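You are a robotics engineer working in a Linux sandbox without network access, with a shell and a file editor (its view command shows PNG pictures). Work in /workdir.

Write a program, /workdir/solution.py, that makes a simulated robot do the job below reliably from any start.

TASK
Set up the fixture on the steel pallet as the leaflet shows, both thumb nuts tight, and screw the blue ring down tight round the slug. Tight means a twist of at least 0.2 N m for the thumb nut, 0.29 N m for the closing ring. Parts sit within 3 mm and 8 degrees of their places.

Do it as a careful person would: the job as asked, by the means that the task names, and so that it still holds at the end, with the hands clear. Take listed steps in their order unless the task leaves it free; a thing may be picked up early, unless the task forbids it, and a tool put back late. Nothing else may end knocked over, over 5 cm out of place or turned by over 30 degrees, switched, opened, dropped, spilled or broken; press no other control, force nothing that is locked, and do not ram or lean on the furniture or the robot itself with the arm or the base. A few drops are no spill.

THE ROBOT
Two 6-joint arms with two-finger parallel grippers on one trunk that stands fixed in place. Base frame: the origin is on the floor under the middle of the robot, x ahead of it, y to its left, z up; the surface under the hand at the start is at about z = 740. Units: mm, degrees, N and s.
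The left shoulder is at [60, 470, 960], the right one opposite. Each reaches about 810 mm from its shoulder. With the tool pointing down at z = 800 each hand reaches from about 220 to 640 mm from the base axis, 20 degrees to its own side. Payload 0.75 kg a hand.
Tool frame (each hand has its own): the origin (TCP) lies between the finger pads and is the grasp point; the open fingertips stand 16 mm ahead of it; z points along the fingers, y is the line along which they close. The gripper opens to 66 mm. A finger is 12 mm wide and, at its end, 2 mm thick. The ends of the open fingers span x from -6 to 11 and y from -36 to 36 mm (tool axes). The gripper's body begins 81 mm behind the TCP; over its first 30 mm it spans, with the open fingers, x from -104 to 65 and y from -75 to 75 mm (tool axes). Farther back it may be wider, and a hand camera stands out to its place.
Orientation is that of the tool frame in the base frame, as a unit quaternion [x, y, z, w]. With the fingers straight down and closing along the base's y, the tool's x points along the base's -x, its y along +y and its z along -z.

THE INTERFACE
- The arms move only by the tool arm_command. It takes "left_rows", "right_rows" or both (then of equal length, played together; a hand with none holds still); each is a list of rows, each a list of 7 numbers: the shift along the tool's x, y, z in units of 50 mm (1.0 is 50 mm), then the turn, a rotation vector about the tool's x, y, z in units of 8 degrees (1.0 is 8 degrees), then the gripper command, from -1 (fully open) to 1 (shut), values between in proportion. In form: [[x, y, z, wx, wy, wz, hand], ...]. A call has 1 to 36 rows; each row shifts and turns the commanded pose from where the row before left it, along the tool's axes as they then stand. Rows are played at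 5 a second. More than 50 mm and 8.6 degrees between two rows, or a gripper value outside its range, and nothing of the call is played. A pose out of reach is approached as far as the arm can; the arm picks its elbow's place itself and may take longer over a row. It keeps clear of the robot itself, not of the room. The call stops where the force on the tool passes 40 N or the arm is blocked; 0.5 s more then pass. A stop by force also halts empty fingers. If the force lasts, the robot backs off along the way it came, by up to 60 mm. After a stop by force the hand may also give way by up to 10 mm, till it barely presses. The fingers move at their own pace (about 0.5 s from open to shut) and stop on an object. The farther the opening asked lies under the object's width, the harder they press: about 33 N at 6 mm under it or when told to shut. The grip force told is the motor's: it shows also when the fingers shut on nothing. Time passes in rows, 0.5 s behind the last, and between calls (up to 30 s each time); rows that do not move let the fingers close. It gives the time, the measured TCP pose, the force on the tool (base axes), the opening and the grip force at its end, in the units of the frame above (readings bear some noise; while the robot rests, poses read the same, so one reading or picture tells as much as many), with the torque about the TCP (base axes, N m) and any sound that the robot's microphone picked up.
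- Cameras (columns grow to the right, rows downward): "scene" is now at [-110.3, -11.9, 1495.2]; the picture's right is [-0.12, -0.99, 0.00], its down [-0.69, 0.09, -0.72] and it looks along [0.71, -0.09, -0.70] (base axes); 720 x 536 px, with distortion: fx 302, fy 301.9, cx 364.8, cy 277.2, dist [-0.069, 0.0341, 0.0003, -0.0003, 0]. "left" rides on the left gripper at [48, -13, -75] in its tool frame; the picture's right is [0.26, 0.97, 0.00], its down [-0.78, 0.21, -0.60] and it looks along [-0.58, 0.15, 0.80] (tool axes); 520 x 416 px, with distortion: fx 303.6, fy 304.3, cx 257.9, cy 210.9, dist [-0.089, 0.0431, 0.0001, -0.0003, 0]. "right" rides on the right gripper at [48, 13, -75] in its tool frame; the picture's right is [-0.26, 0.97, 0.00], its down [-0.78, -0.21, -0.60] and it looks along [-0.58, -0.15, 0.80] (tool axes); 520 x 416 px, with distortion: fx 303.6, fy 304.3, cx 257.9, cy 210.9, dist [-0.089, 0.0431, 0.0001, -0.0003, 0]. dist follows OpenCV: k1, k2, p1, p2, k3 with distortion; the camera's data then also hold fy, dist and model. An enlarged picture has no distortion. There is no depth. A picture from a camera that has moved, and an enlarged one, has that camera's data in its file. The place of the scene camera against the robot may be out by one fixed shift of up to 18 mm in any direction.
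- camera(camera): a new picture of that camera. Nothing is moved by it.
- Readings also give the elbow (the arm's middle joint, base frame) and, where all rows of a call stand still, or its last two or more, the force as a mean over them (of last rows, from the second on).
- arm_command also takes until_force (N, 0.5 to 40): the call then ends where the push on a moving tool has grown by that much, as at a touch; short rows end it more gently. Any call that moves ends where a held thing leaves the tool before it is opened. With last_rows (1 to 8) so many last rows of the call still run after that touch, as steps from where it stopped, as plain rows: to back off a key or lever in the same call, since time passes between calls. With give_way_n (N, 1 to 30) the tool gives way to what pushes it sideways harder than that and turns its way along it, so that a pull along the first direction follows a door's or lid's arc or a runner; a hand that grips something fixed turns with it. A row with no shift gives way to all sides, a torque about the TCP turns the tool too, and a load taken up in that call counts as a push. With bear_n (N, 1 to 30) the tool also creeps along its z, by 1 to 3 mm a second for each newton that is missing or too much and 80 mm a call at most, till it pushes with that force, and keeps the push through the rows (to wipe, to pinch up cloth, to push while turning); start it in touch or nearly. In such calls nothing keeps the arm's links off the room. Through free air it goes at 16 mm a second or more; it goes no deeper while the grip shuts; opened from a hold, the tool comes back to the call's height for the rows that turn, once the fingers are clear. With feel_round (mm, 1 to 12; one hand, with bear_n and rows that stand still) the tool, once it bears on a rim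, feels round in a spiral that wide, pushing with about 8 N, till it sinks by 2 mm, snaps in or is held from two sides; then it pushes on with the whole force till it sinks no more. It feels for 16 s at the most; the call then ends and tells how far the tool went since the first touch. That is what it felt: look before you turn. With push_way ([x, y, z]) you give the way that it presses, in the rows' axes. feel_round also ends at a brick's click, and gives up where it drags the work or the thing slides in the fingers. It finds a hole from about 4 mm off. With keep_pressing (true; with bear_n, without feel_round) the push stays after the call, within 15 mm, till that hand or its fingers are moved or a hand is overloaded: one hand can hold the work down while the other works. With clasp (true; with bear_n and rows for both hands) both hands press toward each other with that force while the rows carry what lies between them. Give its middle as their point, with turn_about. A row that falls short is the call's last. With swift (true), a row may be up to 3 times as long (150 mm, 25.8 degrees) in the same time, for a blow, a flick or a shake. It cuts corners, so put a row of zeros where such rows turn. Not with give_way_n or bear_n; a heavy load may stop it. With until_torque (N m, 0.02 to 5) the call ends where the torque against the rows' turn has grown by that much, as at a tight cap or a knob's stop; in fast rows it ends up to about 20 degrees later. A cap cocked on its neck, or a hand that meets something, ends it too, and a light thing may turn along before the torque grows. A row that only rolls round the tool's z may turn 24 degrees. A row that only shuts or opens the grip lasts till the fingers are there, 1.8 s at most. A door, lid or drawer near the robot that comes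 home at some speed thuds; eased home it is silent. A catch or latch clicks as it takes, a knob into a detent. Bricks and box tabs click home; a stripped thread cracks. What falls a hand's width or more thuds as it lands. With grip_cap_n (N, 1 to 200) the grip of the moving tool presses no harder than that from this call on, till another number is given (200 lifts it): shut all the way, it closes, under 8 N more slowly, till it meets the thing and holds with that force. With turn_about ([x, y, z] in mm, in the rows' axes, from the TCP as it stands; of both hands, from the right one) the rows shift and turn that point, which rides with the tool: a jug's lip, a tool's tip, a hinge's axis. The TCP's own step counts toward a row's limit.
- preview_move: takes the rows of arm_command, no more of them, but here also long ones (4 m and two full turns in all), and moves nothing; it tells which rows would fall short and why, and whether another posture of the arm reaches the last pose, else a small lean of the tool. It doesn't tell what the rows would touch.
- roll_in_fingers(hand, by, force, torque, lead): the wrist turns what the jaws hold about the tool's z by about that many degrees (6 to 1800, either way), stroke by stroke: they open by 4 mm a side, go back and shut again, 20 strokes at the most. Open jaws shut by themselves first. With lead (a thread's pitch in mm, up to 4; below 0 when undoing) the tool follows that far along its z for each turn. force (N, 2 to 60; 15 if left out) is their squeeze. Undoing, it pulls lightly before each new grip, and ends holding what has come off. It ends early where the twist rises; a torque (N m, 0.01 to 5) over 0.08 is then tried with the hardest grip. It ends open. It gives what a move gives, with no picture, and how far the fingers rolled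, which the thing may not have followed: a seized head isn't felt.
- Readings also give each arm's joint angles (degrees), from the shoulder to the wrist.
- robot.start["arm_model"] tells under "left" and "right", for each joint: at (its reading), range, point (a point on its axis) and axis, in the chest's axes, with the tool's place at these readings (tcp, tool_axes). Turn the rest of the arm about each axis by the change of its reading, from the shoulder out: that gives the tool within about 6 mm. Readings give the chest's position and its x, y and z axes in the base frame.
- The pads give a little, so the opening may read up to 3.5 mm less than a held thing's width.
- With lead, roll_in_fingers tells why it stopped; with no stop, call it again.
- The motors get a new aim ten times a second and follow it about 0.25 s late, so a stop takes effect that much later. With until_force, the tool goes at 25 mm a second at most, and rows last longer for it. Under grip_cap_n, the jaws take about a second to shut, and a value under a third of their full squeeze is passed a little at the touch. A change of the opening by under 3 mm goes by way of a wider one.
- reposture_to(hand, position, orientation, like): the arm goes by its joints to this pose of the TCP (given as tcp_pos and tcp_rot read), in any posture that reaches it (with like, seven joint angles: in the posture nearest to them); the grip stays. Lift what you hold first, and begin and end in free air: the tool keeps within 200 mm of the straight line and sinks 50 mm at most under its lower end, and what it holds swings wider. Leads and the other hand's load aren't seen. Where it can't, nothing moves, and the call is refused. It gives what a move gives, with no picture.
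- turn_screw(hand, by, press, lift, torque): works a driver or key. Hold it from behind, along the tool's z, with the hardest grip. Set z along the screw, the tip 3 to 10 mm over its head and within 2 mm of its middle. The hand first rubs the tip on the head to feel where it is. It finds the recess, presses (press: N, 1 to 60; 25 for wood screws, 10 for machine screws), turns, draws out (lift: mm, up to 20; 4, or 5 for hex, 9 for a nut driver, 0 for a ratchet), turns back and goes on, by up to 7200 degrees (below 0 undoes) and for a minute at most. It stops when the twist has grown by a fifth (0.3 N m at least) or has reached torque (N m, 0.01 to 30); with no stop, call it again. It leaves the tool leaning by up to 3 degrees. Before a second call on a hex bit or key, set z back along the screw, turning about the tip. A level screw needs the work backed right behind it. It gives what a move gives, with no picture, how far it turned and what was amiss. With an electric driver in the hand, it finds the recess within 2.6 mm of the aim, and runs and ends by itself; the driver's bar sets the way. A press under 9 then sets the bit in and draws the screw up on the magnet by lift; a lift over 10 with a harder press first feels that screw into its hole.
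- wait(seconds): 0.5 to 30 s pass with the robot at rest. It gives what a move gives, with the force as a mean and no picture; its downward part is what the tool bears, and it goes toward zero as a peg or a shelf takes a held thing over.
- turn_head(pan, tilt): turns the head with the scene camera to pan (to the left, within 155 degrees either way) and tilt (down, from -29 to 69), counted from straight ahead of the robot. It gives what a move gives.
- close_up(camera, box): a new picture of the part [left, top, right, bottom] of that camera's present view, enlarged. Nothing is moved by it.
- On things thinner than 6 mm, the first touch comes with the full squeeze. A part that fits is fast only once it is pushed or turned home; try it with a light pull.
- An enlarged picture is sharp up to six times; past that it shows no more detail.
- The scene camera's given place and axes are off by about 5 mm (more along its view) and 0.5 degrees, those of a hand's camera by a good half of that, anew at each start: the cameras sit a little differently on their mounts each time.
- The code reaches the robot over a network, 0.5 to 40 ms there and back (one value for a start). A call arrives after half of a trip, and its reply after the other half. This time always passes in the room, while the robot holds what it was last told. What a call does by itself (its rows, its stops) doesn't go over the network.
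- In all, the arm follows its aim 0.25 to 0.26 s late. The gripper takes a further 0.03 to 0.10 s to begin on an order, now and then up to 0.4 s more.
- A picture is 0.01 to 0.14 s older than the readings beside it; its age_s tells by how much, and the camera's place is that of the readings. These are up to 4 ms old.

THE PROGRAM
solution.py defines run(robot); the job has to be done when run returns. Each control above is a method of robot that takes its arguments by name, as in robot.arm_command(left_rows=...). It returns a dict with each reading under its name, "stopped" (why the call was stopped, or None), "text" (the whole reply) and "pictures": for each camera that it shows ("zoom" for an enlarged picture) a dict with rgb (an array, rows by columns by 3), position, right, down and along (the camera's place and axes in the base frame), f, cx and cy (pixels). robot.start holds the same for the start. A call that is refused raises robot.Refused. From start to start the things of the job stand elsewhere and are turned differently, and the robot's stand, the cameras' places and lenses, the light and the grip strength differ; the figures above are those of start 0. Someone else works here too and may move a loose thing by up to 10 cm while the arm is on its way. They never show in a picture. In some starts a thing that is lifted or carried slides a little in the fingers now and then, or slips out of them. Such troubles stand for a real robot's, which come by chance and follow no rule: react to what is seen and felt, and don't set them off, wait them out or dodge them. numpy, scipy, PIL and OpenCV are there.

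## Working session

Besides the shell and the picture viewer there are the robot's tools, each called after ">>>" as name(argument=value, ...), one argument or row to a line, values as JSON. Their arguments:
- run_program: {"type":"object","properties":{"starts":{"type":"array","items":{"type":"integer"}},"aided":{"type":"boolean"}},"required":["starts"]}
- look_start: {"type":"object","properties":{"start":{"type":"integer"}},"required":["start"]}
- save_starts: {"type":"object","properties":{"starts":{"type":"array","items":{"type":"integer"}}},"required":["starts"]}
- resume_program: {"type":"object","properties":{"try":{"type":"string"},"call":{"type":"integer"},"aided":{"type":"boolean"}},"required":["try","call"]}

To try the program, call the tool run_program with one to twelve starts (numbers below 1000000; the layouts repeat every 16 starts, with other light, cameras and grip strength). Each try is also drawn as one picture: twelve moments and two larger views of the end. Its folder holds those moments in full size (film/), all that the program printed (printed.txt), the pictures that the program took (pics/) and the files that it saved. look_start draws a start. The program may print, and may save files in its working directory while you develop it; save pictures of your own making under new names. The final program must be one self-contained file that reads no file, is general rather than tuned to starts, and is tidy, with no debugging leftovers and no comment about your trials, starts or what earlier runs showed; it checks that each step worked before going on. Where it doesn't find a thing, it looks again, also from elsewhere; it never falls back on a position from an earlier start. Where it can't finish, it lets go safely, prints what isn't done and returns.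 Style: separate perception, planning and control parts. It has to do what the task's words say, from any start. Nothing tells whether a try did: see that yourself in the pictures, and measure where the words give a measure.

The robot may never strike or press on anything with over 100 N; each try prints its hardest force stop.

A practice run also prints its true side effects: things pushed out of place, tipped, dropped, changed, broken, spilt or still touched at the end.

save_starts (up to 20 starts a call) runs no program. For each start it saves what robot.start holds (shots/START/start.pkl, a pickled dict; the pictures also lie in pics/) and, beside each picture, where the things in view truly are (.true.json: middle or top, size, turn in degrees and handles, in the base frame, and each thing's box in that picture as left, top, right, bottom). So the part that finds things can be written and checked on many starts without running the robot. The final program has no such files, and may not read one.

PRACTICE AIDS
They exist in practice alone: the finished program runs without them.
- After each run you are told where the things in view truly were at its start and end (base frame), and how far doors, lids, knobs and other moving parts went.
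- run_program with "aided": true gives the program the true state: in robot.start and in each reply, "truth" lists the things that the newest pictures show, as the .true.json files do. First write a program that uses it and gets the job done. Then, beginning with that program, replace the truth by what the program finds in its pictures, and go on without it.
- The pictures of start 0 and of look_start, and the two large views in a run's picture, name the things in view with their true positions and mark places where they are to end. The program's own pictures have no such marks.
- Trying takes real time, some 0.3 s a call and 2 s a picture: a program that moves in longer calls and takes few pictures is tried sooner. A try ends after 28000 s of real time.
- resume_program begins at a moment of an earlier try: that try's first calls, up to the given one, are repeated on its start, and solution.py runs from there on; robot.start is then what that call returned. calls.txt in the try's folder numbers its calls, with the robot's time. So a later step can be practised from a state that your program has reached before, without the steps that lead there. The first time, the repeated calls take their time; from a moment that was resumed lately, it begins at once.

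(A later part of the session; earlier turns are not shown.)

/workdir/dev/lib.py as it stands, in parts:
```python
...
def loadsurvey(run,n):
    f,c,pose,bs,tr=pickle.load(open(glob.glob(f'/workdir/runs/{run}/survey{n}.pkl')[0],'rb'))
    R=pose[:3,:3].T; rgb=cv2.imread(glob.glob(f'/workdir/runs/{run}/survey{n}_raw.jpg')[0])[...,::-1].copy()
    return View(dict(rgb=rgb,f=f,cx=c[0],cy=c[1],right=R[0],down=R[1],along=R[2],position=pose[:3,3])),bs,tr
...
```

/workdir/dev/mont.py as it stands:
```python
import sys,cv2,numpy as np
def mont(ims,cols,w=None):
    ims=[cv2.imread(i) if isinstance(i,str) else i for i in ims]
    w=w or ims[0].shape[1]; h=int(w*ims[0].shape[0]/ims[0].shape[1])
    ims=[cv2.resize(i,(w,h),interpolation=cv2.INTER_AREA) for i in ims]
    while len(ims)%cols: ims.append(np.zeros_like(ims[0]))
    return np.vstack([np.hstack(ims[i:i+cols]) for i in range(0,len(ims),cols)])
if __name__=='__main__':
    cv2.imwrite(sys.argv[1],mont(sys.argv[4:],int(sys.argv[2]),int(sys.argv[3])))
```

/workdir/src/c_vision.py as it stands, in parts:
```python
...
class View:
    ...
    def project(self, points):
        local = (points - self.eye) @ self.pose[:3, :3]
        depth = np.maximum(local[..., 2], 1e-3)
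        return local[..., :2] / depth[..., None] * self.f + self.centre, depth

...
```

```bash
cd /workdir; cat src/g_arm.py src/f_kinematics.py
```

```text
class Calibration:
    """A Kalman filter for where a tool truly is, given its joint readings.

    Its state holds joint offsets, the joints' sag under the arm's own weight, a shift of the
    arm's base and a twist of the tool.
    """

    SIGMA = np.r_[[0.7, 0.7, 1.0, 2.6, 2.6, 2.8], [0.3, 0.3, 0.5, 0.8, 0.8, 0.3], [10, 10, 4], spread(1.0, 0.5)]

    def __init__(self, chain):
        self.chain = chain
        self.state, self.covariance = np.zeros(21), np.diag(self.SIGMA ** 2)

    def doubted(self):
        """A copy that is nearly as unsure as at first."""
        other = Calibration(self.chain)
        other.state, other.covariance = self.state, self.covariance + 0.6 * other.covariance
        return other

    def leverage(self, q):
        """How hard a weight at the hand bends each joint, about 1 at the most."""
        return -self.chain.jacobian(q, back=90)[2] / np.radians([1, 550, 300, 110, 110, 1e6])

    def pose(self, q):
        bent = q + self.state[:6] + self.state[6:12] * self.leverage(q)
        return shift(self.state[12:15]) @ self.chain.forward(bent) @ screw(self.state[15:], 0 * Z)

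    def bare(self, poses):
        """Poses of the tool, less the errors at both ends of the chain."""
        return shift(-self.state[12:15]) @ poses @ inverse(screw(self.state[15:], 0 * Z))

    def solve(self, pose):
        """The joint readings at which the tool is truly at this pose."""
        pose = self.bare(pose)
        offsets = self.state[:6] + self.state[6:12] * self.leverage(self.chain.solve(pose) - self.state[:6])
        return self.chain.solve(pose, offsets[2]) - offsets

    def sensitivity(self, q):
        joints = self.chain.jacobian(q)
        return np.hstack([joints, joints * self.leverage(q), np.eye(6)[:, :3], np.kron(np.eye(2), self.pose(q)[:3, :3])])

    def doubt(self, q):
        """The covariance of the tool's pose."""
        rows = self.sensitivity(q)
        return rows @ self.covariance @ rows.T + np.diag(spread(0.1, 0.03) ** 2)

    def learn(self, q, twist, covariance):
        """Takes in what a fit found, which began from doubt(q)."""
        before = self.doubt(q)
        gain = self.covariance @ self.sensitivity(q).T @ np.linalg.inv(before)
        self.state = self.state + gain @ twist
        self.covariance = self.covariance - gain @ (before - covariance) @ gain.T

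    def loosen(self, variances):
        """Lets the joint offsets wander, as they do with travel and load."""
        self.covariance[range(6), range(6)] += variances


class Friction:
    """A Kalman filter for each joint: how far its aim is off, and by what play it trails the aim."""

    SCATTER = np.array([0.09, 0.15, 0.22, 0.12, 0.16, 0.14])
    SOFTNESS = np.array([0.3, 1.0, 0.6, 0.5, 0.6, 0.4])

    def __init__(self):
        self.play = np.array([0.10, 1.10, 0.30, 0.14, 0.18, 0.14])
        self.covariance = np.zeros((6, 2, 2))
        self.covariance[:, 1, 1] = (0.25 * self.play) ** 2
        self.loosen(0.6)

    def loosen(self, degrees):
        self.covariance[:, 0, 0] += (degrees * self.SOFTNESS) ** 2

    def learn(self, way, misses):
        """Takes in by how much the joints that moved missed their goals; gives the errors of their aims."""
        rows = np.stack([np.abs(way), -way], 1)
        linked = np.einsum('jab,jb->ja', self.covariance, rows)
        gain = linked / ((rows * linked).sum(1) + self.SCATTER ** 2)[:, None]
        self.play = (self.play + gain[:, 1] * misses).clip(0.03, 1.8)
        self.covariance -= gain[:, :, None] * linked[:, None, :]
        self.covariance[:, 1, 1] += (0.03 * self.play * way) ** 2
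        return gain[:, 0] * misses


class Arm:
    """One soft arm. Its aims lead the joints by their play in a move, and rest on them afterwards."""

    FULL_OPENING, PAD_GIVE = 66.0, 1.5

    def __init__(self, link, side):
        self.link, self.side = link, side
        self.chain = Chain(link.reading['arm_model'][side], link.CHEST)
        self.calibration, self.friction = Calibration(self.chain), Friction()
        self.q = self.read_joints(link.reading)
        self.aim = self.q.copy()
        self.opening = self.FULL_OPENING
        self.load = self.hold = self.grip_width = None
        self.mount = inverse(self.chain.forward(self.q)) @ View(link.reading['pictures'][side]).pose

    # ---- state

    def read_joints(self, reading):
        """Joint angles from the coarse joint readings and the finer reading of the tool's pose."""
        q = self.chain.from_reading(reading[f'{self.side}_joint angles'])
        pose = frame(Rotation.from_quat(reading[f'{self.side}_tcp_rot']).as_matrix(), reading[f'{self.side}_tcp_pos'])
        weights = 1 / spread(0.12, 0.06)
        rows = np.vstack([self.chain.jacobian(q) * weights[:, None], np.eye(6) / 0.04])
        return q + np.linalg.lstsq(rows, np.r_[twist_to(self.chain.forward(q), pose) * weights, np.zeros(6)])[0]

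    def refresh(self):
        q = self.read_joints(self.link.reading)
        self.calibration.loosen(0.0006 * np.abs(q - self.q) + 0.003 * np.minimum(np.abs(q - self.q), 1.0))
        self.q = q
        self.carry_load()

    def carry_load(self):
        if self.load:
            self.load.pose = self.pose @ self.hold

    @property
    def pose(self):
        return self.calibration.pose(self.q)

    @property
    def width(self):
        return self.link.reading[f'{self.side}_gripper_width']

    @property
    def force(self):
        return np.array(self.link.reading[f'{self.side}_contact_force'])

    @property
    def twist(self):
        """The torque against a clockwise turn about the vertical."""
        return self.link.reading[f'{self.side}_torque'][2]

    def bodies(self, pose):
        """The fingers and the palm at a pose of the tool."""
        width = self.width + self.PAD_GIVE * bool(self.load)
        fingers = [Body('finger', pose @ shift(side * width / 2 * Y), FINGERS[side]) for side in (-1, 1)]
        return fingers + [Body('palm', pose)]

    # ---- motion

    def rows(self, aims):
        """Rows of arm_command that take the aim through these joint angles."""
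        poses = [self.chain.forward(aim) for aim in [self.aim] + aims]
        rows = []
        for start, end in zip(poses, poses[1:]):
            distance, angle = gap(start, end)
            rolls = distance < 1e-6 and norm(start[:3, 2] - end[:3, 2]) < 1e-8
            count = int(max(distance / 48, angle / (23.5 if rolls else 7.8))) + 1
            stops = [between(start, end, k / count) for k in range(count + 1)]
            for a, b in zip(stops, stops[1:]):
                twist = (twist_to(np.eye(4), inverse(a) @ b) / spread(50.0, 8.0)).round(7)
                rows.append([*map(float, twist), 1 - 2 * self.opening / self.FULL_OPENING])
        return rows

    def command(self, aims, **options):
        """Plays aims; gives why the arm stopped early, if it did."""
        rows, stopped = self.rows(aims), None
        while rows and not stopped:
            reply = self.link.call('arm_command', **{f'{self.side}_rows': rows[:36]}, **options)
            stopped = reply['stopped'] or ('a pose was out of reach' if 'out of reach' in reply['text'] else None)
            rows = rows[36:]
        self.aim = aims[-1]
        if stopped:
            self.forget_aim()
        return stopped

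    def forget_aim(self):
        self.aim = self.q.copy()
        self.friction.loosen(1.0)

    def lead(self, path):
        """The aims that take the joints through a path, and the way that each joint moves last."""
        way, turned, aims = np.zeros(6), self.q, []
        for q in path:
            moves = np.where(way * (q - turned) > 0, True, np.abs(q - turned) > np.where(way, 0.1, 0.03))
            way, turned = np.where(moves, np.sign(q - turned), way), np.where(moves, q, turned)
            aims.append(turned + way * self.friction.play)
        return aims, way, turned

    def follow(self, path, **options):
        """Takes the joints through a path in free air, a row for each point."""
        start = self.q
        aims, way, end = self.lead(path)
        stopped = self.command(aims + [aims[-1]] * (1 + (len(aims) > 1)) + [end], **options)
        if not stopped:
            self.friction.loosen(0.03 + 0.012 * np.abs(end - start).max())
            self.aim = self.aim + self.friction.learn(way, self.q - end) + 0.5 * (way == 0) * (self.q - end)
        return stopped

    def push(self, path, **options):
        """Like follow, but the arm may be held back on its way, and then keeps pushing."""
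        aims = self.lead(path)[0]
        return self.command(aims + aims[-1:], **options)

    def relax(self):
        self.command([self.q])

    def line(self, goal, step, start=None):
        """The joints' path for a straight move of the tool, gentle at both ends."""
        start = self.pose if start is None else start
        distance, angle = gap(start, goal)
        return [self.calibration.solve(between(start, goal, share)) for share in eased(max(distance / step, angle / 5))]

    def through(self, poses, step):
        """The joints' path through poses that lie close together, at an even pace."""
        joints = np.array([self.calibration.solve(pose) for pose in poses])
        gaps = np.array([gap(a, b) for a, b in zip(poses, poses[1:])]) / (step, 7)
        rows = np.cumsum(np.r_[0, np.c_[gaps, np.abs(np.diff(joints, axis=0)) / 7].max(1)])
        return list(np.array([np.interp(eased(rows[-1]) * rows[-1], rows, joint) for joint in joints.T]).T)

    def move(self, goal, step=25.0, **options):
        return self.follow(self.line(goal, step), **options)

    def dip(self, depth):
        """The joint angles after sinking by the shoulder alone, which leaves the other joints at rest."""
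        return self.q + np.eye(6)[1] * depth / -self.chain.jacobian(self.q)[2, 1]

    def trim(self, goal, point, tolerance, axes, tries):
        """Brings the tool to a pose by as few joints as will do; gives the miss as a share of the tolerance.

        The miss is judged at a point that rides with the tool, along the columns of axes.
        """
        for attempt in range(2 * tries + 1):
            pose = self.pose
            judge = np.eye(6)
            judge[:3, 3:] = np.cross(carry(pose, point) - pose[:3, 3], np.eye(3))
            judge[:3] = np.linalg.solve(axes, judge[:3])
            judge /= tolerance[:, None]
            miss, rows = judge @ twist_to(pose, goal), judge @ self.chain.jacobian(self.q)
            worst = max(norm(miss[:2]), *np.abs(miss[2:]))
            if worst < 1 + 0.6 * attempt / tries or attempt == 2 * tries:
                return worst
            options = []
            for chosen in np.array(list(itertools.product((0, 1), repeat=6))[1:]):
                used = rows * chosen
                change = np.linalg.solve(used.T @ used + 0.3 * np.eye(6), used.T @ miss)
                options.append((((miss - used @ change) ** 2).sum() + 0.6 * ((used * Friction.SCATTER) ** 2).sum(), change))
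            self.follow([self.q + min(options, key=lambda option: option[0])[1]])

    def set_opening(self, opening, **options):
        self.opening = float(np.clip(opening, 0, self.FULL_OPENING))
        self.command([self.aim], **options)


def eased(count):
    """Shares of a move of so many full steps, with shorter steps at both ends."""
    steps = np.ones(max(int(np.ceil(count)), 1))
    if count > 1.5:
        steps = np.r_[0.45, np.ones(int(np.ceil(count - 1.2))), 0.55, 0.2]
    return np.cumsum(steps) / steps.sum()


class Link:
    """The robot, with its latest reading and both arms."""

    CHEST = np.array([0.0, 0.0, 960.0])

    def __init__(self, robot):
        self.robot, self.reading = robot, robot.start
        self.arms = [Arm(self, side) for side in ('left', 'right')]

    def call(self, name, **arguments):
        try:
            self.reading = getattr(self.robot, name)(**arguments)
        except self.robot.Refused as refusal:
            raise Setback(f'the robot refused a call: {refusal}') from refusal
        for arm in self.arms:
            arm.refresh()
        return self.reading

    def close_up(self, camera, zoom=1.0, way=Z):
        """An enlarged picture round a direction given in the camera's axes."""
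        lens = self.robot.start['pictures'][camera]
        size = np.array(lens['rgb'].shape[1::-1])
        middle = np.array([lens['cx'], lens['cy']]) + lens['f'] * way[:2] / max(way[2], 1e-3)
        corner = (middle - size / zoom / 2).clip(0, size - size / zoom)
        box = [int(round(edge)) for edge in (*corner, *(corner + size / zoom))]
        return View(self.robot.close_up(camera=camera, box=box)['pictures']['zoom'])


# =====================================================================================
# CONTROL
# =====================================================================================

class Chain:
    """Kinematics of one arm: waist, shoulder, elbow, forearm roll, wrist pitch, wrist roll."""

    def __init__(self, model, chest):
        points = np.array(model['point']) + chest
        self.shoulder, elbow, wrist = points[1], points[3], points[5]
        self.lengths = norm(elbow - self.shoulder), norm(wrist - elbow), norm(model['tcp'] + chest - wrist)
        hand = np.sign(model['axis'][0][2])
        crook = angle_between(elbow - self.shoulder, wrist - elbow) - model['at'][3]
        self.signs = np.array([hand, 1, 1, hand, 1, hand])
        self.zeros = np.array([0, -crook, crook, 0, 0, 0])

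    def from_reading(self, angles):
        return np.delete(angles, 2) * self.signs + self.zeros

    def links(self, q):
        upper, fore, hand = self.lengths
        steps = ((self.shoulder, Z), (0 * Z, Y), (upper * Z, Y), (fore * Z, Z), (0 * Z, Y), (0 * Z, Z))
        poses = [np.eye(4)]
        for (offset, axis), angle in zip(steps, q):
            poses.append(poses[-1] @ shift(offset) @ turn(axis, angle))
        return poses[1:] + [poses[-1] @ shift(hand * Z)]

    def forward(self, q):
        return self.links(q)[-1]

    def jacobian(self, q, back=0.0):
        """The twist for a degree of each joint, at a point so far behind the TCP."""
        links = self.links(q)
        axes = np.array([link[:3, k] for link, k in zip(links, (2, 1, 1, 2, 1, 2))])
        levers = carry(links[-1], -back * Z) - np.array([link[:3, 3] for link in links[:6]])
        return np.radians(np.hstack([np.cross(axes, levers), axes]).T)

    def wrist(self, poses):
        return poses[..., :3, 3] - self.lengths[2] * poses[..., :3, 2] - self.shoulder

    @staticmethod
    def least_bend(wrist):
        """The elbow stays clear of its stretch, and bends more for a low wrist, as the shoulder nears its stop."""
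        droop = np.degrees(np.arccos(wrist[..., 2] / np.linalg.norm(wrist, axis=-1)))
        return np.maximum(15.0, 1.7 * (droop - 75))

    def slack(self, poses):
        """How much farther the wrist could go from the shoulder."""
        wrist = self.wrist(poses)
        return sum(self.lengths[:2]) * np.cos(np.radians(self.least_bend(wrist) / 2)) - np.linalg.norm(wrist, axis=-1)

    @staticmethod
    def burden(q):
        """The load on the shoulder when the hand holds a plate, as a share of what it can lift."""
        _, lift, bend, twist, pitch, _ = np.radians(np.moveaxis(q, -1, 0))
        outward = np.sin(lift + bend) * np.cos(pitch) + np.cos(lift + bend) * np.sin(pitch) * np.cos(twist)
        return 0.612 * np.sin(lift) + 0.387 * np.sin(lift + bend) + 0.134 * outward

    def solve(self, poses, elbow_offset=0.0):
        """Joint angles of poses; one out of reach is approached as far as the arm can."""
        (upper, fore, _), wrist = self.lengths, self.wrist(poses)
        x, y, z = np.moveaxis(wrist, -1, 0)
        cosine = (x * x + y * y + z * z - upper ** 2 - fore ** 2) / (2 * upper * fore)
        bend = np.maximum(np.arccos(np.clip(cosine, -1, 1)), np.radians(self.least_bend(wrist) + elbow_offset))
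        lift = np.arctan2(np.hypot(x, y), z) - np.arctan2(fore * np.sin(bend), upper + fore * np.cos(bend))
        waist, slope = np.arctan2(y, x), lift + bend
        row_x, row_y, row_z = np.moveaxis(poses[..., :3, :3], (-2, -1), (0, 1))
        out, side = np.cos(waist) * row_x + np.sin(waist) * row_y, np.cos(waist) * row_y - np.sin(waist) * row_x
        below, ahead = np.cos(slope) * out - np.sin(slope) * row_z, np.sin(slope) * out + np.cos(slope) * row_z
        return np.degrees(np.stack([waist, lift, bend, np.arctan2(side[2], below[2]), np.arccos(np.clip(ahead[2], -1, 1)),
                                    np.arctan2(ahead[1], -ahead[0])], -1))
```

```bash
cd /workdir; cat src/e_world.py; cat dev/lib.py; cat dev/e13.py
```

```text
class World:
    """What the robot knows of the bench, and the looking that keeps it true.

    The pallet fixes the frame: the scene camera is set by it, and the arms learn where they
    are in it from what their cameras see.
    """

    WORK_AREA = np.array([(205, -430, 750), (205, 470, 750), (690, -430, 770), (690, 470, 770)], float)
    KIT = ('riser', 'chuck', 'ring', 'slug', 'jaw', 'jaw', 'nut', 'nut', 'pin', 'pin')

    def __init__(self, link):
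        self.link = link
        self.pallet = self.board = self.terrain = self.scene_pose = None
        self.bodies, self.refuted = [], []
        self.random = np.random.default_rng(0)

    @property
    def fixture(self):
        """The pallet with all that has been fitted to it."""
        return [self.pallet] + [body for body in self.bodies if body.kind in self.KIT and not body.loose]

    # ---- the scene camera

    def scene_view(self, point, zoom=6.0):
        view = self.link.close_up('scene', zoom, carry(inverse(self.scene_pose), point))
        view.pose = self.scene_pose
        return view

    def mosaic(self, columns=3, rows=2, widen=1.0):
        """A sharp picture of the whole work area."""
        ways = carry(inverse(self.scene_pose), self.WORK_AREA)
        ways = ways[:, :2] / ways[:, 2:]
        middle, span = (ways.max(0) + ways.min(0)) / 2, np.ptp(ways, axis=0) * widen
        lens = self.link.robot.start['pictures']['scene']
        full = np.array(lens['rgb'].shape[1::-1]) / lens['f']
        zoom = min(6.0, *(0.95 * full * (columns, rows) / span))
        grid = itertools.product(np.arange(rows) - (rows - 1) / 2, np.arange(columns) - (columns - 1) / 2)
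        tiles = [self.link.close_up('scene', zoom, np.r_[middle + 0.93 * full / zoom * (i, j), 1]) for j, i in grid]
        view = stitch(tiles, 1500)
        view.pose = self.scene_pose
        return view

    def find_kit(self, pan, tilt, widen):
        """Turns the head to the bench, and finds the pallet and the board; gives the picture."""
        self.link.call('turn_head', pan=pan, tilt=tilt)
        self.scene_pose = self.link.close_up('scene').pose
        view = self.mosaic(round(3 * widen), round(2 * widen), widen)
        found = locate_kit(view)
        if found:
            self.pallet, self.board = found
            self.scene_pose, self.bodies = view.pose, list(found)
            self.pallet.seen = agreement([view], self.pallet, self.bodies)[0]
            return view

    def survey(self, view, seats=()):
        """Brings the world up to date with a picture of the whole bench; parts may be in these seats."""
        finder = Finder(view, self.board, self.refuted)
        self.find_pallet(finder)
        for body in [body for body in self.bodies if body.loose or body.kind == 'holder']:
            if agreement([view], body, self.bodies)[0] < 0.8 * body.seen:
                self.bodies.remove(body)
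        if not any(body.kind == 'holder' for body in self.bodies):
            self.admit(view, *finder.find('holder', self.bodies), 0.5)
        for seat in seats:
            if seat.kind in self.missing() and not any(seat.guides(body) for body in self.bodies):
                self.admit(view, *finder.find_in(seat, self.bodies), 0.5)
        for kind in self.missing():
            self.admit(view, *finder.find(kind, self.bodies), 0.36)
        self.terrain = Terrain(finder, self.bodies)

    def find_pallet(self, finder):
        """Finds the pallet anew, should it have been moved."""
        pallet = self.pallet
        if agreement([finder.view], pallet, self.bodies)[0] < 0.6 * pallet.seen:
            score, found = finder.find('pallet', [self.board])
            if score > CLEAR_SCORE['pallet'] and found.axis[2] > 0.999:
                yaw = wrapped(bearing(found.pose[:3, 0]) - bearing(pallet.pose[:3, 0]), 180)
                self.pallet_freedom(3).move(np.r_[(found.middle - pallet.middle)[:2], 0, 0, 0, np.radians(yaw)])
        fit([finder.view], self.fixture, [self.pallet_freedom(3)], self.bodies)

    def pallet_freedom(self, sigma):
        return Freedom(self.fixture, self.pallet.middle, spread((sigma, sigma, 0.001), (0.001, 0.001, 0.6 * sigma)))

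    def follow_pallet(self, view, others):
        """Follows a slight push of the pallet in a picture of the scene camera."""
        fixture, freedom = self.fixture, self.pallet_freedom(3)
        before, home = support([view], fixture, others), freedom.state()
        for _, move in best_shifts(view, fixture, others, 15):
            freedom.move(np.r_[levelled(move, self.pallet.middle - view.eye), 0, 0, 0])
            fit([view], fixture, [self.pallet_freedom(3)], others)
            if support([view], fixture, others) < 1.15 * before + 10:
                freedom.restore(home)

    def admit(self, view, score, body, least):
        """Notes a thing that was found, if its score is high enough."""
        if score > least:
            body.seen = agreement([view], body, self.bodies)[0]
            self.bodies.append(body)
            if body.kind in self.KIT:
                self.put(body, 1.5)

    def refute(self, body):
        """Forgets a part, and makes the next survey doubt its pose."""
        self.bodies.remove(body)
        self.refuted.append(body)

    def missing(self):
        kinds = list(self.KIT)
        for body in self.bodies:
            if body.kind in kinds:
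                kinds.remove(body.kind)
        return kinds

    def put(self, body, sigma):
        """Notes a loose part, whose place is known to so many mm."""
        body.sigma = spread(sigma, 300 / body.shape.radius) if body.tilted else spread((sigma, sigma, 0.3), (0.2, 0.2, 3))
        body.loose = True

    # ---- the hand cameras

    def calibrate_camera(self, arm):
        """Finds how the hand's camera truly sits, by the edges of the fingers at two openings."""
        shots = []
        for opening in (14.0, 46.0):
            arm.set_opening(opening)
            shots.append((self.link.close_up(arm.side), arm.bodies(np.eye(4))[:2]))
        best = (-1.0, arm.mount)
        for offset in [0 * Z] + [sign * 3.0 * axis for axis in (X, Y) for sign in (-1, 1)]:
            for view, _ in shots:
                view.pose = shift(offset) @ arm.mount
            freedom = Freedom([view for view, _ in shots], arm.mount[:3, 3] + offset, spread(2.5, 0.3))
            freedom.twist[:3] = offset
            pairs = [(view, finger, fingers) for view, fingers in shots for finger in fingers]
            fit_pairs(pairs, [freedom], ((3, 5),) + WIDE)
            best = max(best, (sum(Trace(*pair).support() for pair in pairs), shots[0][0].pose), key=lambda entry: entry[0])
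        arm.mount = best[1]

    def look(self, arm, focus, zoom=2.2, overhead=False, suspect=None):
        """Corrects the arm, its load and the parts in view by new pictures round a point."""
        camera = arm.pose @ arm.mount
        views = [self.link.close_up(arm.side)]
        if zoom:
            views.append(self.link.close_up(arm.side, zoom, carry(inverse(camera), focus)))
        for view in views:
            view.pose = camera
        return Sighting(self, arm, views, [self.scene_view(focus)] if overhead else [], suspect)

    def confirm(self, arm, part):
        """Looks at a loose part with a hand's camera, and makes sure where it is and which way up."""
        sighting = self.look(arm, part.middle, overhead=part.tilted, suspect=part)
        deepest = max(4.0, overlap(part, self.bodies) + 1)
        if part.tilted:
            sighting.settle(part, deepest)
        elif sighting.share(part) < 0.72:
            sighting.seek(part, sighting.nearby(part), deepest)
        sighting.turn_over(part)
        if sighting.share(part) < (0.68 if part.kind in PLATES else 0.57 if part.tilted else 0.5):
            self.refute(part)
            arm.calibration = arm.calibration.doubted()
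            raise Setback(f'the {part.kind} is not where it was')

    def scan(self, arm):
        """Looks for the missing parts in the wide picture of a hand's camera."""
        sighting = self.look(arm, self.pallet.middle, zoom=None)
        finder = Finder(sighting.views[0], self.board, self.refuted)
        for kind in self.missing():
            self.admit(finder.view, *finder.find(kind, self.bodies + sighting.gripper), 0.45)

    # ---- room to move

    def clearance(self, points, margins, skip=()):
        """By how much the points keep their margins from everything; 25 mm is the most that is told."""
        gaps = np.minimum(self.terrain.clearance(points), trunk_distance(points))
        low = points[:, 2] < BOARD_Z + 140
        for body in self.bodies:
            if body not in skip and low.any():
                near = low & (np.linalg.norm(points - body.middle, axis=1) < body.shape.radius + 35)
                if near.any():
                    gaps[near] = np.minimum(gaps[near], body.distance(points[near]))
        return min(25.0, float((gaps - margins).min()))


class Sighting:
    """Pictures from one pose of a hand, fitted together with all that they show."""

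    def __init__(self, world, arm, views, overhead, suspect=None):
        self.world, self.arm, self.views, self.overhead = world, arm, views, overhead
        self.gripper = arm.bodies(arm.pose)
        self.others = world.bodies + self.gripper
        self.riders = views + self.gripper + [arm.load] * bool(arm.load)
        self.things = [body for body in world.bodies if body is not arm.load
                       and any(len(Trace(view, body, self.others)) > 5 for view in views[:1] + overhead)]
        for view in overhead:
            world.follow_pallet(view, self.others)
        if arm.load:
            self.seek_load()
        self.align([body for body in self.things if body is not suspect])
        self.refine()

    def quality(self, bodies):
        """The share of the bodies' edges that the wide picture confirms; too few edges tell nothing."""
        shown = sum(Trace(self.views[0], body, self.others).weights.sum() for body in bodies)
        return (support(self.views[:1], bodies, self.others) + 6) / (shown + 10)

    def search(self, calibration, trials, bodies):
        """The hand's freedom, and its state where the bodies best match the wide picture."""
        view, hand = self.views[0], Freedom(self.riders, self.arm.pose[:3, 3], calibration.doubt(self.arm.q))
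        traces = [trace for trace in (Trace(view, body, self.others) for body in bodies) if len(trace)]
        home = hand.state()
        best = (-np.inf, home)
        for twist in [np.zeros(6)] + (best_twists(view, traces, hand, trials, self.world.random) if traces else []):
            if best[0] == -np.inf or norm((twist - best[1][1]) / spread(1.5, 0.5)) > 1:
                hand.move(twist)
                fit([view], bodies, [hand], self.others, WIDE[:4])
                merit = support([view], bodies, self.others) - 0.5 * hand.surprise()
                best = max(best, (merit, hand.state()), key=lambda entry: entry[0])
                hand.restore(home)
        return hand, best[1]

    def align(self, landmarks):
        """Moves the hand to where the wide picture best matches.

        If the match is poor, the calibration may be wrong; only the landmarks can tell that.
        """
        arm = self.arm
        sigma = np.sqrt(np.diag(arm.calibration.doubt(arm.q))) / spread(4.0, 1.0)
        self.hand, state = self.search(arm.calibration, int(np.clip(40 * (sigma ** 2).sum(), 10, 250)), self.things)
        home = self.hand.state()
        self.hand.restore(state)
        if self.quality(landmarks) < 0.6:
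            least = 1.15 * support(self.views[:1], landmarks, self.others) + 8
            self.hand.restore(home)
            doubted = arm.calibration.doubted()
            hand, other = self.search(doubted, 250, landmarks)
            hand.restore(other)
            if support(self.views[:1], landmarks, self.others) - 0.5 * hand.surprise() > least:
                arm.calibration, self.hand, state = doubted, hand, other
            self.hand.restore(state)

    def refine(self):
        arm, load, tool = self.arm, self.arm.load, self.gripper[2]
        freedoms = [self.hand] + [Freedom([body], body.middle, body.sigma) for body in self.things if body.sigma is not None]
        for view in self.overhead:
            freedoms += [Freedom([view], view.eye, spread(0.3, 0.001)), self.world.pallet_freedom(0.4)]
        if load:
            freedoms.append(Freedom([load], carry(tool.pose, 9 * Z), load.sigma, tool.pose[:3, :3]))
        fit(self.views + self.overhead, self.things + [load] * bool(load), freedoms, self.others, WIDE[1:])
        arm.calibration.learn(arm.q, self.hand.twist, self.hand.covariance)
        if load:
            arm.hold = inverse(tool.pose) @ load.pose

    def seek_load(self):
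        """Finds the held part in the fingers, where it may have slid or turned."""
        load, tool = self.arm.load, self.gripper[2].pose
        start, best = load.pose, (-1.0, load.pose)
        slips = [shift(size * way) for size in (3.5, 7) for way in (Z, X, -X, -Z)]
        slips += [turn(Y, sign * angle, 9 * Z) for angle in (7, 15, 25, 38) for sign in (-1, 1)]
        for slip in [np.eye(4)] + slips:
            load.pose = tool @ slip @ inverse(tool) @ start
            fit(self.views, [load], [Freedom([load], carry(tool, 9 * Z), load.sigma, tool[:3, :3])], self.others, WIDE[:4])
            best = max(best, (self.merit(load, self.views), load.pose), key=lambda entry: entry[0])
            if self.share(load) > 0.77:
                return
        load.pose = best[1]

    def nearby(self, part):
        """Poses that a level part may have instead of the one noted."""
        view = self.views[0]
        return [shift(levelled(move, part.middle - view.eye)) @ part.pose
                for _, move in best_shifts(view, [part], self.others, 25, 4, 1.5)]

    def settle(self, part, deepest):
        """Searches for the pose of a tilted part, of whose distance and turn the scene camera tells little."""
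        eye, random = self.world.scene_pose[:3, 3], self.world.random
        grounds = grounds_among([body for body in self.world.bodies if body is not part])
        way = unit(part.middle - eye)
        for sigma in (15, 8, 4):
            if self.share(part) > 0.8:
                return
            twists = sigma * np.c_[np.outer(random.normal(size=90), way), random.normal(0, 0.45 / part.shape.radius, (90, 3))]
            poses = [screw(twist, part.middle) @ part.pose for twist in twists]
            if sigma == 15:
                for stance in stances(part.kind, 0) + stances(part.kind, 1):
                    poses += rest_poses(part.at(shift(part.middle) @ stance @ shift(-part.shape.middle)), eye, grounds)[:1]
            self.seek(part, self.likeliest(part, [part.pose], 25, 1) + self.likeliest(part, poses, 10, 8), deepest)

    def likeliest(self, part, poses, reach, count):
        """Those of some rough poses that best match the wide picture when they are shifted across it."""
        view, found = self.views[0], []
        others = [body for body in self.others if body is not part]
        for trial in map(part.at, poses):
            for score, move in best_shifts(view, [trial], others, reach, 1, 1.2):
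                found.append((score * len(Trace(view, trial)) ** 0.3, shift(move) @ trial.pose))
        return [pose for _, pose in sorted(found, key=lambda entry: -entry[0])[:count]]

    def merit(self, part, views):
        return support(views, [part], self.others) * agreement(views, part, self.others)[0]

    def seek(self, part, poses, deepest=np.inf, sigma=None):
        """Gives a part the best of some poses, each fitted to the pictures, that lie no deeper than this in other things."""
        views = self.views + self.overhead
        best = (1.1 * self.merit(part, views), part.pose)
        for part.pose in poses:
            fit(views, [part], [Freedom([part], part.middle, part.sigma if sigma is None else sigma)], self.others)
            if overlap(part, self.world.bodies) < deepest:
                best = max(best, (self.merit(part, views), part.pose), key=lambda entry: entry[0])
        part.pose = best[1]

    def turn_over(self, part):
        """Turns a part end for end if the pictures fit better so; tells whether they do."""
        axis = part.axis
        if part.kind in ('nut', 'jaw', 'ring'):
            poses = [part.pose @ turn(Y, 180, (HEIGHT[part.kind] / 2 + rise) * Z) for rise in (0, 2.5)]
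            self.seek(part, poses, sigma=spread(2.5, 3.0))
        if part is self.arm.load:
            self.arm.hold = inverse(self.gripper[2].pose) @ part.pose
        return part.axis @ axis < 0

    def share(self, body):
        """The share of a body's edges in view that the hand's pictures confirm."""
        return agreement(self.views, body, self.others)[0]
import glob,sys,pickle,json,time
sys.path.insert(0,'/workdir/dev')
for _f in sorted(glob.glob('/workdir/src/[a-z]_*.py')):
    exec(compile(open(_f).read(),_f,'exec'))
from mont import mont
np.set_printoptions(precision=2,suppress=True,linewidth=170)
def undist(p):
    if 'dist' not in p: return p
    K=np.array([[p['f'],0,p['cx']],[0,p['fy'],p['cy']],[0,0,1]]); K2=K.copy(); K2[1,1]=p['f']
    return dict(p,rgb=cv2.undistort(p['rgb'],K,np.array(p['dist']),None,K2))
def draw(view,bodies,others=None,k=1,img=None,col=None):
    im=cv2.resize(view.rgb[...,::-1],None,fx=k,fy=k,interpolation=cv2.INTER_CUBIC) if img is None else img
    for b in bodies:
        t=Trace(view,b,bodies if others is None else others)
        if not len(t): continue
        t.match(0.3,1.2)
        for p,s,o in zip(t.pixels,t.strength,t.offsets):
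            cv2.circle(im,tuple(int(x) for x in ((p+.5)*k-.5)*16),16,col or ((0,255,0) if s>0.25 else (0,0,255)),-1,cv2.LINE_AA,4)
    return im
def loadlog(run): return pickle.load(open(glob.glob(f'/workdir/runs/{run}*/log.pkl')[0],'rb'))
def readpose(r,h): return frame(Rotation.from_quat(r[h+'_tcp_rot']).as_matrix(),r[h+'_tcp_pos'])
def truth(s):
    th={}
    for c in ['scene','left','right']:
        for t in json.load(open(f'/workdir/shots/{s%16}/pics/000_{c}.true.json'))['things']: th[(t['name'],tuple(t['centre']))]=t
    return list(th.values())
def survey_views(s):
    L=pickle.load(open(glob.glob(f'/workdir/runs/00[56]_start{s}/log.pkl')[0],'rb'))
    return [View(r['pictures']['zoom']) for n,k,r in L if n=='close_up']

def dtw(t): return np.r_[t[:3], np.degrees(t[3:])]
def say(*a): print(*a)
class _Obj: pass
class _U(pickle.Unpickler):
    def persistent_load(s,p):
        if p[0]=='link': o=_Obj(); o.reading=json.loads(p[1]); return o
        return globals()[p[1]] if p[0]=='class' else SHAPES[p[1]]
def loadck(path): return _U(open(glob.glob('/workdir/runs/'+path)[0],'rb')).load()[0]
def mkview(v,pose):
    R=pose[:3,:3].T; return View(dict(rgb=cv2.imdecode(v[0],1),f=v[1],cx=v[2][0],cy=v[2][1],right=R[0],down=R[1],along=R[2],position=pose[:3,3]))
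def loadlook(run,n):
    import io
    d=pickle.load(open(sorted(glob.glob(f'/workdir/runs/{run}*/look{n:03d}.pkl'),key=len)[0],'rb'))
    w=World(None); w.bodies,arm,w.scene_pose=_U(io.BytesIO(d['snap'])).load()
    w.pallet,w.board=w.bodies[:2]
    views=[mkview(v,arm.pose@arm.mount) for v in d['views'][:d['n']]]; over=[mkview(v,w.scene_pose) for v in d['views'][d['n']:]]
    return w,arm,views,over,d
def show(s,path='/workdir/v/a.png'):
    ims=[draw(v,s.things+s.gripper[:2]+[s.arm.load]*bool(s.arm.load),s.others) for v in s.views+s.overhead]
    im=np.hstack([cv2.resize(i,(int(i.shape[1]*417/i.shape[0]),417),interpolation=cv2.INTER_AREA) for i in ims])
    if path: cv2.imwrite(path,im)
    return im
def loadsurvey(run,n):
    f,c,pose,bs,tr=pickle.load(open(glob.glob(f'/workdir/runs/{run}/survey{n}.pkl')[0],'rb'))
    R=pose[:3,:3].T; rgb=cv2.imread(glob.glob(f'/workdir/runs/{run}/survey{n}_raw.jpg')[0])[...,::-1].copy()
    return View(dict(rgb=rgb,f=f,cx=c[0],cy=c[1],right=R[0],down=R[1],along=R[2],position=pose[:3,3])),bs,tr
def desc(plan):
    if plan.arm is None: return 'NONE'
    ln=lambda p: angle_between((p@plan.grasp.pose)[:3,2],-Z); sl=lambda p: plan.arm.chain.slack(plan.arm.calibration.bare(p@plan.grasp.pose))
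    return f'{plan.arm.side} cost {plan.cost:.1f} lean {plan.grasp.lean} depth {plan.grasp.depth} tool {ln(plan.start):.0f},{ln(plan.end):.0f} slack {sl(plan.start):.0f},{sl(plan.end):.0f} seat {bool(plan.seat)} end {plan.end[:3,3]} {plan.end[:3,2]}'

# forced drops, no screwing
TIME_CAP = 1500
_travel = Handler.travel; DROPPED = set(); RND = np.random.default_rng(int(os.getcwd().split('start')[-1]))
def travel(self, arm, goal):
    if arm.load and arm.load.kind not in DROPPED:
        DROPPED.add(arm.load.kind)
        if RND.random() < 0.7:
            path = self.planner.route(arm, goal); k = max(2, int(len(path) * RND.uniform(0.1, 0.75)))
            aims = arm.lead(path[:k + 2])[0]; rows = arm.rows(aims)[:36]
            for r in rows[-2:]: r[6] = 1 - 2 * min(66, arm.width + 14) / 66
            arm.link.call('arm_command', **{arm.side + '_rows': rows}); arm.aim = aims[-1]
            say('DROP', arm.load.kind, arm.load.middle)
            arm.set_opening(0); self.check(arm)
    return _travel(self, arm, goal)
Handler.travel = travel
Turner.screw_down = lambda self: 1.0
def work(self):
    self.begin()
    for seats in self.groups:
        try: self.complete(seats)
        except Setback as e:
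            say('FAILED', e); print('FAILED', e)
            if seats[0].kind not in ('pin', 'nut', 'slug'): raise
            self.clear_hands()
Job.work = work
Job.STEPS_PER_GROUP = 12
```

```bash
cd /workdir; for s in 38 40 42; do echo == $s; grep -n -E "PLAN|SETBACK|DROP|FAILED|survey" runs/026_start$s/log.txt | cut -c1-190 | tail -14; ls runs/026_start$s | grep -E "survey|ck_" | tr '\n' ' '; echo; done; cat dev/hooks.py
```

```text
== 38
41:DROP chuck [411.88 -47.41 876.28]
42:SETBACK the chuck slipped out of the fingers
44:SETBACK no hand can take the chuck
46:SETBACK no hand can take the chuck
48:SETBACK no hand can take the chuck
50:SETBACK no hand can take the chuck
52:SETBACK no hand can take the chuck
54:SETBACK no hand can take the chuck
56:SETBACK no hand can take the chuck
58:SETBACK no hand can take the chuck
60:SETBACK no hand can take the chuck
62:SETBACK no hand can take the chuck
64:SETBACK no hand can take the chuck
65:FAILED no hand can take the chuck
ck_chuck_127.pkl ck_pin_18.pkl ck_riser_99.pkl survey1.jpg survey1.pkl survey10.jpg survey10.pkl survey10_raw.jpg survey11.jpg survey11.pkl survey11_raw.jpg survey12.jpg survey12.pkl survey12_raw.jpg survey13.jpg survey13.pkl survey13_raw.jpg survey1_raw.jpg survey2.jpg survey2.pkl survey2_raw.jpg survey3.jpg survey3.pkl survey3_raw.jpg survey4.jpg survey4.pkl survey4_raw.jpg survey5.jpg survey5.pkl survey5_raw.jpg survey6.jpg survey6.pkl survey6_raw.jpg survey7.jpg survey7.pkl survey7_raw.jpg survey8.jpg survey8.pkl survey8_raw.jpg survey9.jpg survey9.pkl survey9_raw.jpg 
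== 40
29:DROP riser [358.09 -25.44 837.55]
30:SETBACK the riser slipped out of the fingers
32:SETBACK no hand can take the riser
34:SETBACK no hand can take the riser
36:SETBACK no hand can take the riser
38:SETBACK no hand can take the riser
40:SETBACK no hand can take the riser
42:SETBACK no hand can take the riser
44:SETBACK no hand can take the riser
46:SETBACK no hand can take the riser
48:SETBACK no hand can take the riser
50:SETBACK no hand can take the riser
52:SETBACK no hand can take the riser
53:FAILED no hand can take the riser
ck_pin_18.pkl ck_riser_85.pkl survey1.jpg survey1.pkl survey10.jpg survey10.pkl survey10_raw.jpg survey11.jpg survey11.pkl survey11_raw.jpg survey12.jpg survey12.pkl survey12_raw.jpg survey13.jpg survey13.pkl survey13_raw.jpg survey1_raw.jpg survey2.jpg survey2.pkl survey2_raw.jpg survey3.jpg survey3.pkl survey3_raw.jpg survey4.jpg survey4.pkl survey4_raw.jpg survey5.jpg survey5.pkl survey5_raw.jpg survey6.jpg survey6.pkl survey6_raw.jpg survey7.jpg survey7.pkl survey7_raw.jpg survey8.jpg survey8.pkl survey8_raw.jpg survey9.jpg survey9.pkl survey9_raw.jpg 
== 42
25:DROP riser [464.51  13.45 856.41]
26:SETBACK the riser slipped out of the fingers
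28:SETBACK no hand can take the riser
30:SETBACK no hand can take the riser
32:SETBACK no hand can take the riser
34:SETBACK no hand can take the riser
36:SETBACK no hand can take the riser
38:SETBACK no hand can take the riser
40:SETBACK no hand can take the riser
42:SETBACK no hand can take the riser
44:SETBACK no hand can take the riser
46:SETBACK no hand can take the riser
48:SETBACK no hand can take the riser
49:FAILED no hand can take the riser
ck_pin_18.pkl ck_riser_72.pkl survey1.jpg survey1.pkl survey10.jpg survey10.pkl survey10_raw.jpg survey11.jpg survey11.pkl survey11_raw.jpg survey12.jpg survey12.pkl survey12_raw.jpg survey1_raw.jpg survey2.jpg survey2.pkl survey2_raw.jpg survey3.jpg survey3.pkl survey3_raw.jpg survey4.jpg survey4.pkl survey4_raw.jpg survey5.jpg survey5.pkl survey5_raw.jpg survey6.jpg survey6.pkl survey6_raw.jpg survey7.jpg survey7.pkl survey7_raw.jpg survey8.jpg survey8.pkl survey8_raw.jpg survey9.jpg survey9.pkl survey9_raw.jpg 


# ---------------- dev hooks
import pickle, time, os, sys
np.set_printoptions(precision=2, suppress=True, linewidth=200)
TXT = open('log.txt', 'w'); REC = []; NCALL = [0]; T0 = time.time()
def say(*a): print(*a, file=TXT, flush=True)
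def dtw(t): return np.r_[t[:3], np.degrees(t[3:])]
TN = {'steel pallet':'pallet','dowel pin':'pin','riser plate':'riser','chuck body':'chuck','soft jaw':'jaw','slim aluminium slug':'slug','thumb nut':'nut','closing ring':'ring'}
TRUTH = []; OFF = [None]
def terr(b, since, w):
    ts = [t for n, t in TRUTH if n >= since and TN[t['name']] == b.kind]
    if OFF[0] is None:
        ps = [t for n, t in TRUTH if TN[t['name']] == 'pallet']
        if ps: OFF[0] = np.array(ps[-1]['centre']) - w.pallet.middle
    if not ts or OFF[0] is None: return ''
    t = min(ts, key=lambda t: norm(t['centre'] - b.middle - OFF[0])); e = b.middle + OFF[0] - t['centre']; a = angle_between(b.axis, Z)
    da = min(abs(a - t['tilt']), abs(180 - a - t['tilt']))
    return f"!{e.round(0).astype(int)}t{a:.0f}/{t['tilt']}" if norm(e) > 2.5 or da > 3 else ''
TIME_CAP = 1600
class Spy:
    def __init__(s, r): s.r = r; s.start = r.start; s.Refused = r.Refused; s.t = s.t0 = r.start.get('t', 0)
    def __getattr__(s, n):
        def f(**kw):
            if s.t - s.t0 > TIME_CAP: raise RuntimeError('dev time cap')
            r = getattr(s.r, n)(**kw); NCALL[0] += 1; s.t = r.get('t', s.t)
            for t in r.get('truth') or []:
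                if t['name'] in TN: TRUTH.append((NCALL[0], t))
            if n not in ('close_up',):
                REC.append((n, kw, {k: v for k, v in r.items() if k not in ('pictures', 'truth')}))
                if r.get('stopped') or n not in ('arm_command', 'turn_head') or 'ound' in r['text'] or 'heard' in r['text']:
                    say('   CALL', NCALL[0], n, {k: v for k, v in kw.items() if 'rows' not in k}, '|', ' / '.join(l for l in r['text'].split('\n') if not l.startswith(('left_', 'right_', 'chest', 'head', 'truth')))[:500])
            return r
        return f
def _draw(view, bodies, others, k=1):
    im = np.ascontiguousarray(cv2.resize(view.rgb[..., ::-1], None, fx=k, fy=k))
    for b in bodies:
        t = Trace(view, b, others)
        if len(t):
            t.match(0.3, 1.2)
            for p, s in zip(t.pixels, t.strength):
                cv2.circle(im, tuple(int(x) for x in ((p + .5) * k - .5) * 16), 14, (0, 255, 0) if s > 0.25 else (0, 0, 255), -1, cv2.LINE_AA, 4)
    return im
class _P(pickle.Pickler):
    light = False
    def persistent_id(s, o):
        if isinstance(o, type) and globals().get(o.__name__) is o and o.__name__ not in ('Rotation',): return ('class', o.__name__)
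        if isinstance(o, Shape):
            for k, v in SHAPES.items():
                if v is o: return ('shape', k)
        if isinstance(o, View): o._maps = {}; o._padded = (None, None)
        if s.light and isinstance(o, Link): return ('link', json.dumps({k: v for k, v in o.reading.items() if 'width' in k}))
def dumps(o, light):
    import io
    f = io.BytesIO(); p = _P(f); p.light = light; p.dump(o); return f.getvalue()
import json
_look = World.look; NLOOK = [0]; LOOKS = []
def look(self, arm, focus, *a, **kw):
    since = NCALL[0] + 1; t = time.process_time(); before = arm.pose; hold = arm.hold; snap = dumps((self.bodies, arm, self.scene_pose), True)
    s = _look(self, arm, focus, *a, **kw); NLOOK[0] += 1; t = time.process_time() - t
    say(f'   look{NLOOK[0]} c{NCALL[0]} t{self.link.robot.t:.0f}', arm.side[0], 'd', dtw(twist_to(before, arm.pose)).round(1), f'q{s.quality(s.things):.2f}',
        ' '.join(f'{b.kind}{s.share(b):.2f}{terr(b, since, self)}' for b in s.things + [arm.load] * bool(arm.load) if norm(b.middle - focus) < 45 or b is arm.load),
        *(('hold', dtw(twist_to(hold, arm.hold)).round(1)) if arm.load else ()), f'{t:.1f}s')
    ims = [_draw(v, s.things + s.gripper[:2] + [arm.load] * bool(arm.load), s.others) for v in s.views + s.overhead]
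    cv2.imwrite(f'look{NLOOK[0]:03d}.jpg', np.hstack([cv2.resize(i, (int(i.shape[1] * 417 / i.shape[0]), 417), interpolation=cv2.INTER_AREA) for i in ims]), [cv2.IMWRITE_JPEG_QUALITY, 88])
    pickle.dump(dict(call=NCALL[0], snap=snap, focus=focus, n=len(s.views), pose=arm.pose, kw={k: (self.bodies.index(v) if isinstance(v, Body) else v) for k, v in kw.items()},
                     views=[(cv2.imencode('.jpg', v.rgb, [cv2.IMWRITE_JPEG_QUALITY, 97])[1], v.f, v.centre) for v in s.views + s.overhead]), open(f'look{NLOOK[0]:03d}.pkl', 'wb'))
    return s
World.look = look
_survey = World.survey; NSURV = [0]
def survey(self, view, seats=()):
    t = time.process_time(); since = NCALL[0] - 12; _survey(self, view, seats); NSURV[0] += 1
    say(f'SURVEY{NSURV[0]} c{NCALL[0]} {time.process_time() - t:.0f}s', ' '.join(f'{b.kind}{b.seen:.2f}{terr(b, since, self)}' for b in self.bodies if b.loose or b.kind in ('holder', 'pallet')), 'missing', self.missing())
    cv2.imwrite(f'survey{NSURV[0]}.jpg', _draw(view, self.bodies, self.bodies)); cv2.imwrite(f'survey{NSURV[0]}_raw.jpg', view.rgb[..., ::-1], [cv2.IMWRITE_JPEG_QUALITY, 97])
    pickle.dump((view.f, view.centre, view.pose, [(b.kind, b.pose, b.loose) for b in self.bodies], [t for n, t in TRUTH if n >= since]), open(f'survey{NSURV[0]}.pkl', 'wb'))
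World.survey = survey
_complete = Job.complete
def complete(self, seats):
    checkpoint(seats[0].kind, self); _complete(self, seats)
if os.environ.get('X') is None: Job.STEPS_PER_GROUP = 10
Job.complete = complete
_follow = Arm.follow; MOVES = []
def follow(self, path, *a, **kw):
    q0 = self.q
    r = _follow(self, path, *a, **kw)
    MOVES.append((self.side, q0, np.array(path), self.q, kw))
    if VERBOSE: say(f'      go c{NCALL[0]} n{len(path)}', 'dq', path[-1] - q0, 'err', self.q - path[-1], 'mm', twist_to(self.chain.forward(path[-1]), self.chain.forward(self.q))[:3], 'F', self.link.reading[self.side + '_contact_force'])
    return r
Arm.follow = follow
VERBOSE = False
def checkpoint(name, obj):
    link = obj.link; robot = link.robot; link.robot = None
    open(f'ck_{name}_{NCALL[0]}.pkl', 'wb').write(dumps((obj, {k: v for k, v in robot.start.items() if k != 'truth'}, NCALL[0]), False))
    link.robot = robot; say('CHECKPOINT', name, NCALL[0])
def restore(path, robot):
    class U(pickle.Unpickler):
        def persistent_load(s, p): return globals()[p[1]] if p[0] == 'class' else SHAPES[p[1]]
    obj, start, NCALL[0] = U(open(path, 'rb')).load()
    obj.link.robot = robot; robot.start = start
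    return obj
def run(robot):
    import traceback
    try: main(Spy(robot))
    except Exception: say(traceback.format_exc()); print(traceback.format_exc()[-600:])
    finally:
        pickle.dump(dict(rec=REC, truth=TRUTH, moves=MOVES), open('log.pkl', 'wb')); print('real', round(time.time() - T0), 'cpu', round(time.process_time()))
```

```bash
cd /workdir; for s in 38 40 42; do grep SURVEY runs/026_start$s/log.txt | tail -2; done; cat > dev/t31.py <<'E'
from lib import *
ims=[]
for s,kind in ((38,'chuck'),(40,'riser'),(42,'riser')):
    n=len(glob.glob(f'/workdir/runs/026_start{s}/survey*_raw.jpg'))
    view,bs,tr=loadsurvey(f'026_start{s}',n)
    b=[x for x in bs if x[0]==kind][0]; print(s,b[1][:3,3],b[1][:3,0],b[1][:3,2],[ (t['centre'],t['tilt']) for t in tr if kind in t['name']][-1:])
    im=cv2.imread(f'/workdir/runs/026_start{s}/survey{n}.jpg')
    p=view.project(b[1][:3,3][None])[0] if hasattr(view,'project') else None
    p=np.array(p).ravel()[:2].astype(int); print(p,im.shape)
    im=cv2.copyMakeBorder(im,300,300,300,300,0); ims.append(im[p[1]+300-220:p[1]+300+220,p[0]+300-260:p[0]+300+260])
cv2.imwrite('/workdir/v/a.png',np.hstack(ims))
E
cd dev; python3 t31.py
```

```text
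SURVEY12 c202 0s pallet0.89 holder0.94 slug0.73 jaw0.87 nut0.74 chuck0.94 ring0.79 jaw0.71 nut0.74 missing []
SURVEY13 c208 0s pallet0.89 holder0.94 slug0.73 jaw0.87 nut0.74 chuck0.94 ring0.79 jaw0.71 nut0.74 missing []
SURVEY12 c162 0s pallet0.85 holder0.95 ring0.73 slug0.86 jaw0.78 jaw0.69 nut0.78 nut0.75 riser0.93 chuck0.78 missing []
SURVEY13 c168 0s pallet0.85 holder0.95 ring0.73 slug0.86 jaw0.78 jaw0.69 nut0.78 nut0.75 riser0.93 chuck0.78 missing []
SURVEY11 c146 0s pallet0.90 holder0.97 slug0.75 jaw0.85 nut0.79 riser0.86![ 6  4 -1]t49/56 chuck0.86 ring0.80 jaw0.79 nut0.72 missing []
SURVEY12 c152 0s pallet0.90 holder0.97 slug0.75 jaw0.85 nut0.79 riser0.86![ 6  4 -1]t49/56 chuck0.86 ring0.80 jaw0.79 nut0.72 missing []
38 [471.17 -22.14 786.28] [0.03 1.   0.01] [ 1.   -0.03  0.03] [([484.0, -22.0, 786.0], 90)]
[958 328] (891, 1763, 3)
40 [297.79  -4.95 755.52] [-0.24  0.97 -0.08] [-0.3  -0.    0.95] [([302.0, -7.0, 762.0], 160)]
[911 599] (889, 1760, 3)
42 [481.96  73.   801.6 ] [ 0.14  0.97 -0.22] [0.75 0.04 0.66] [([474.0, 75.0, 807.0], 56)]
[802 290] (887, 1757, 3)
```

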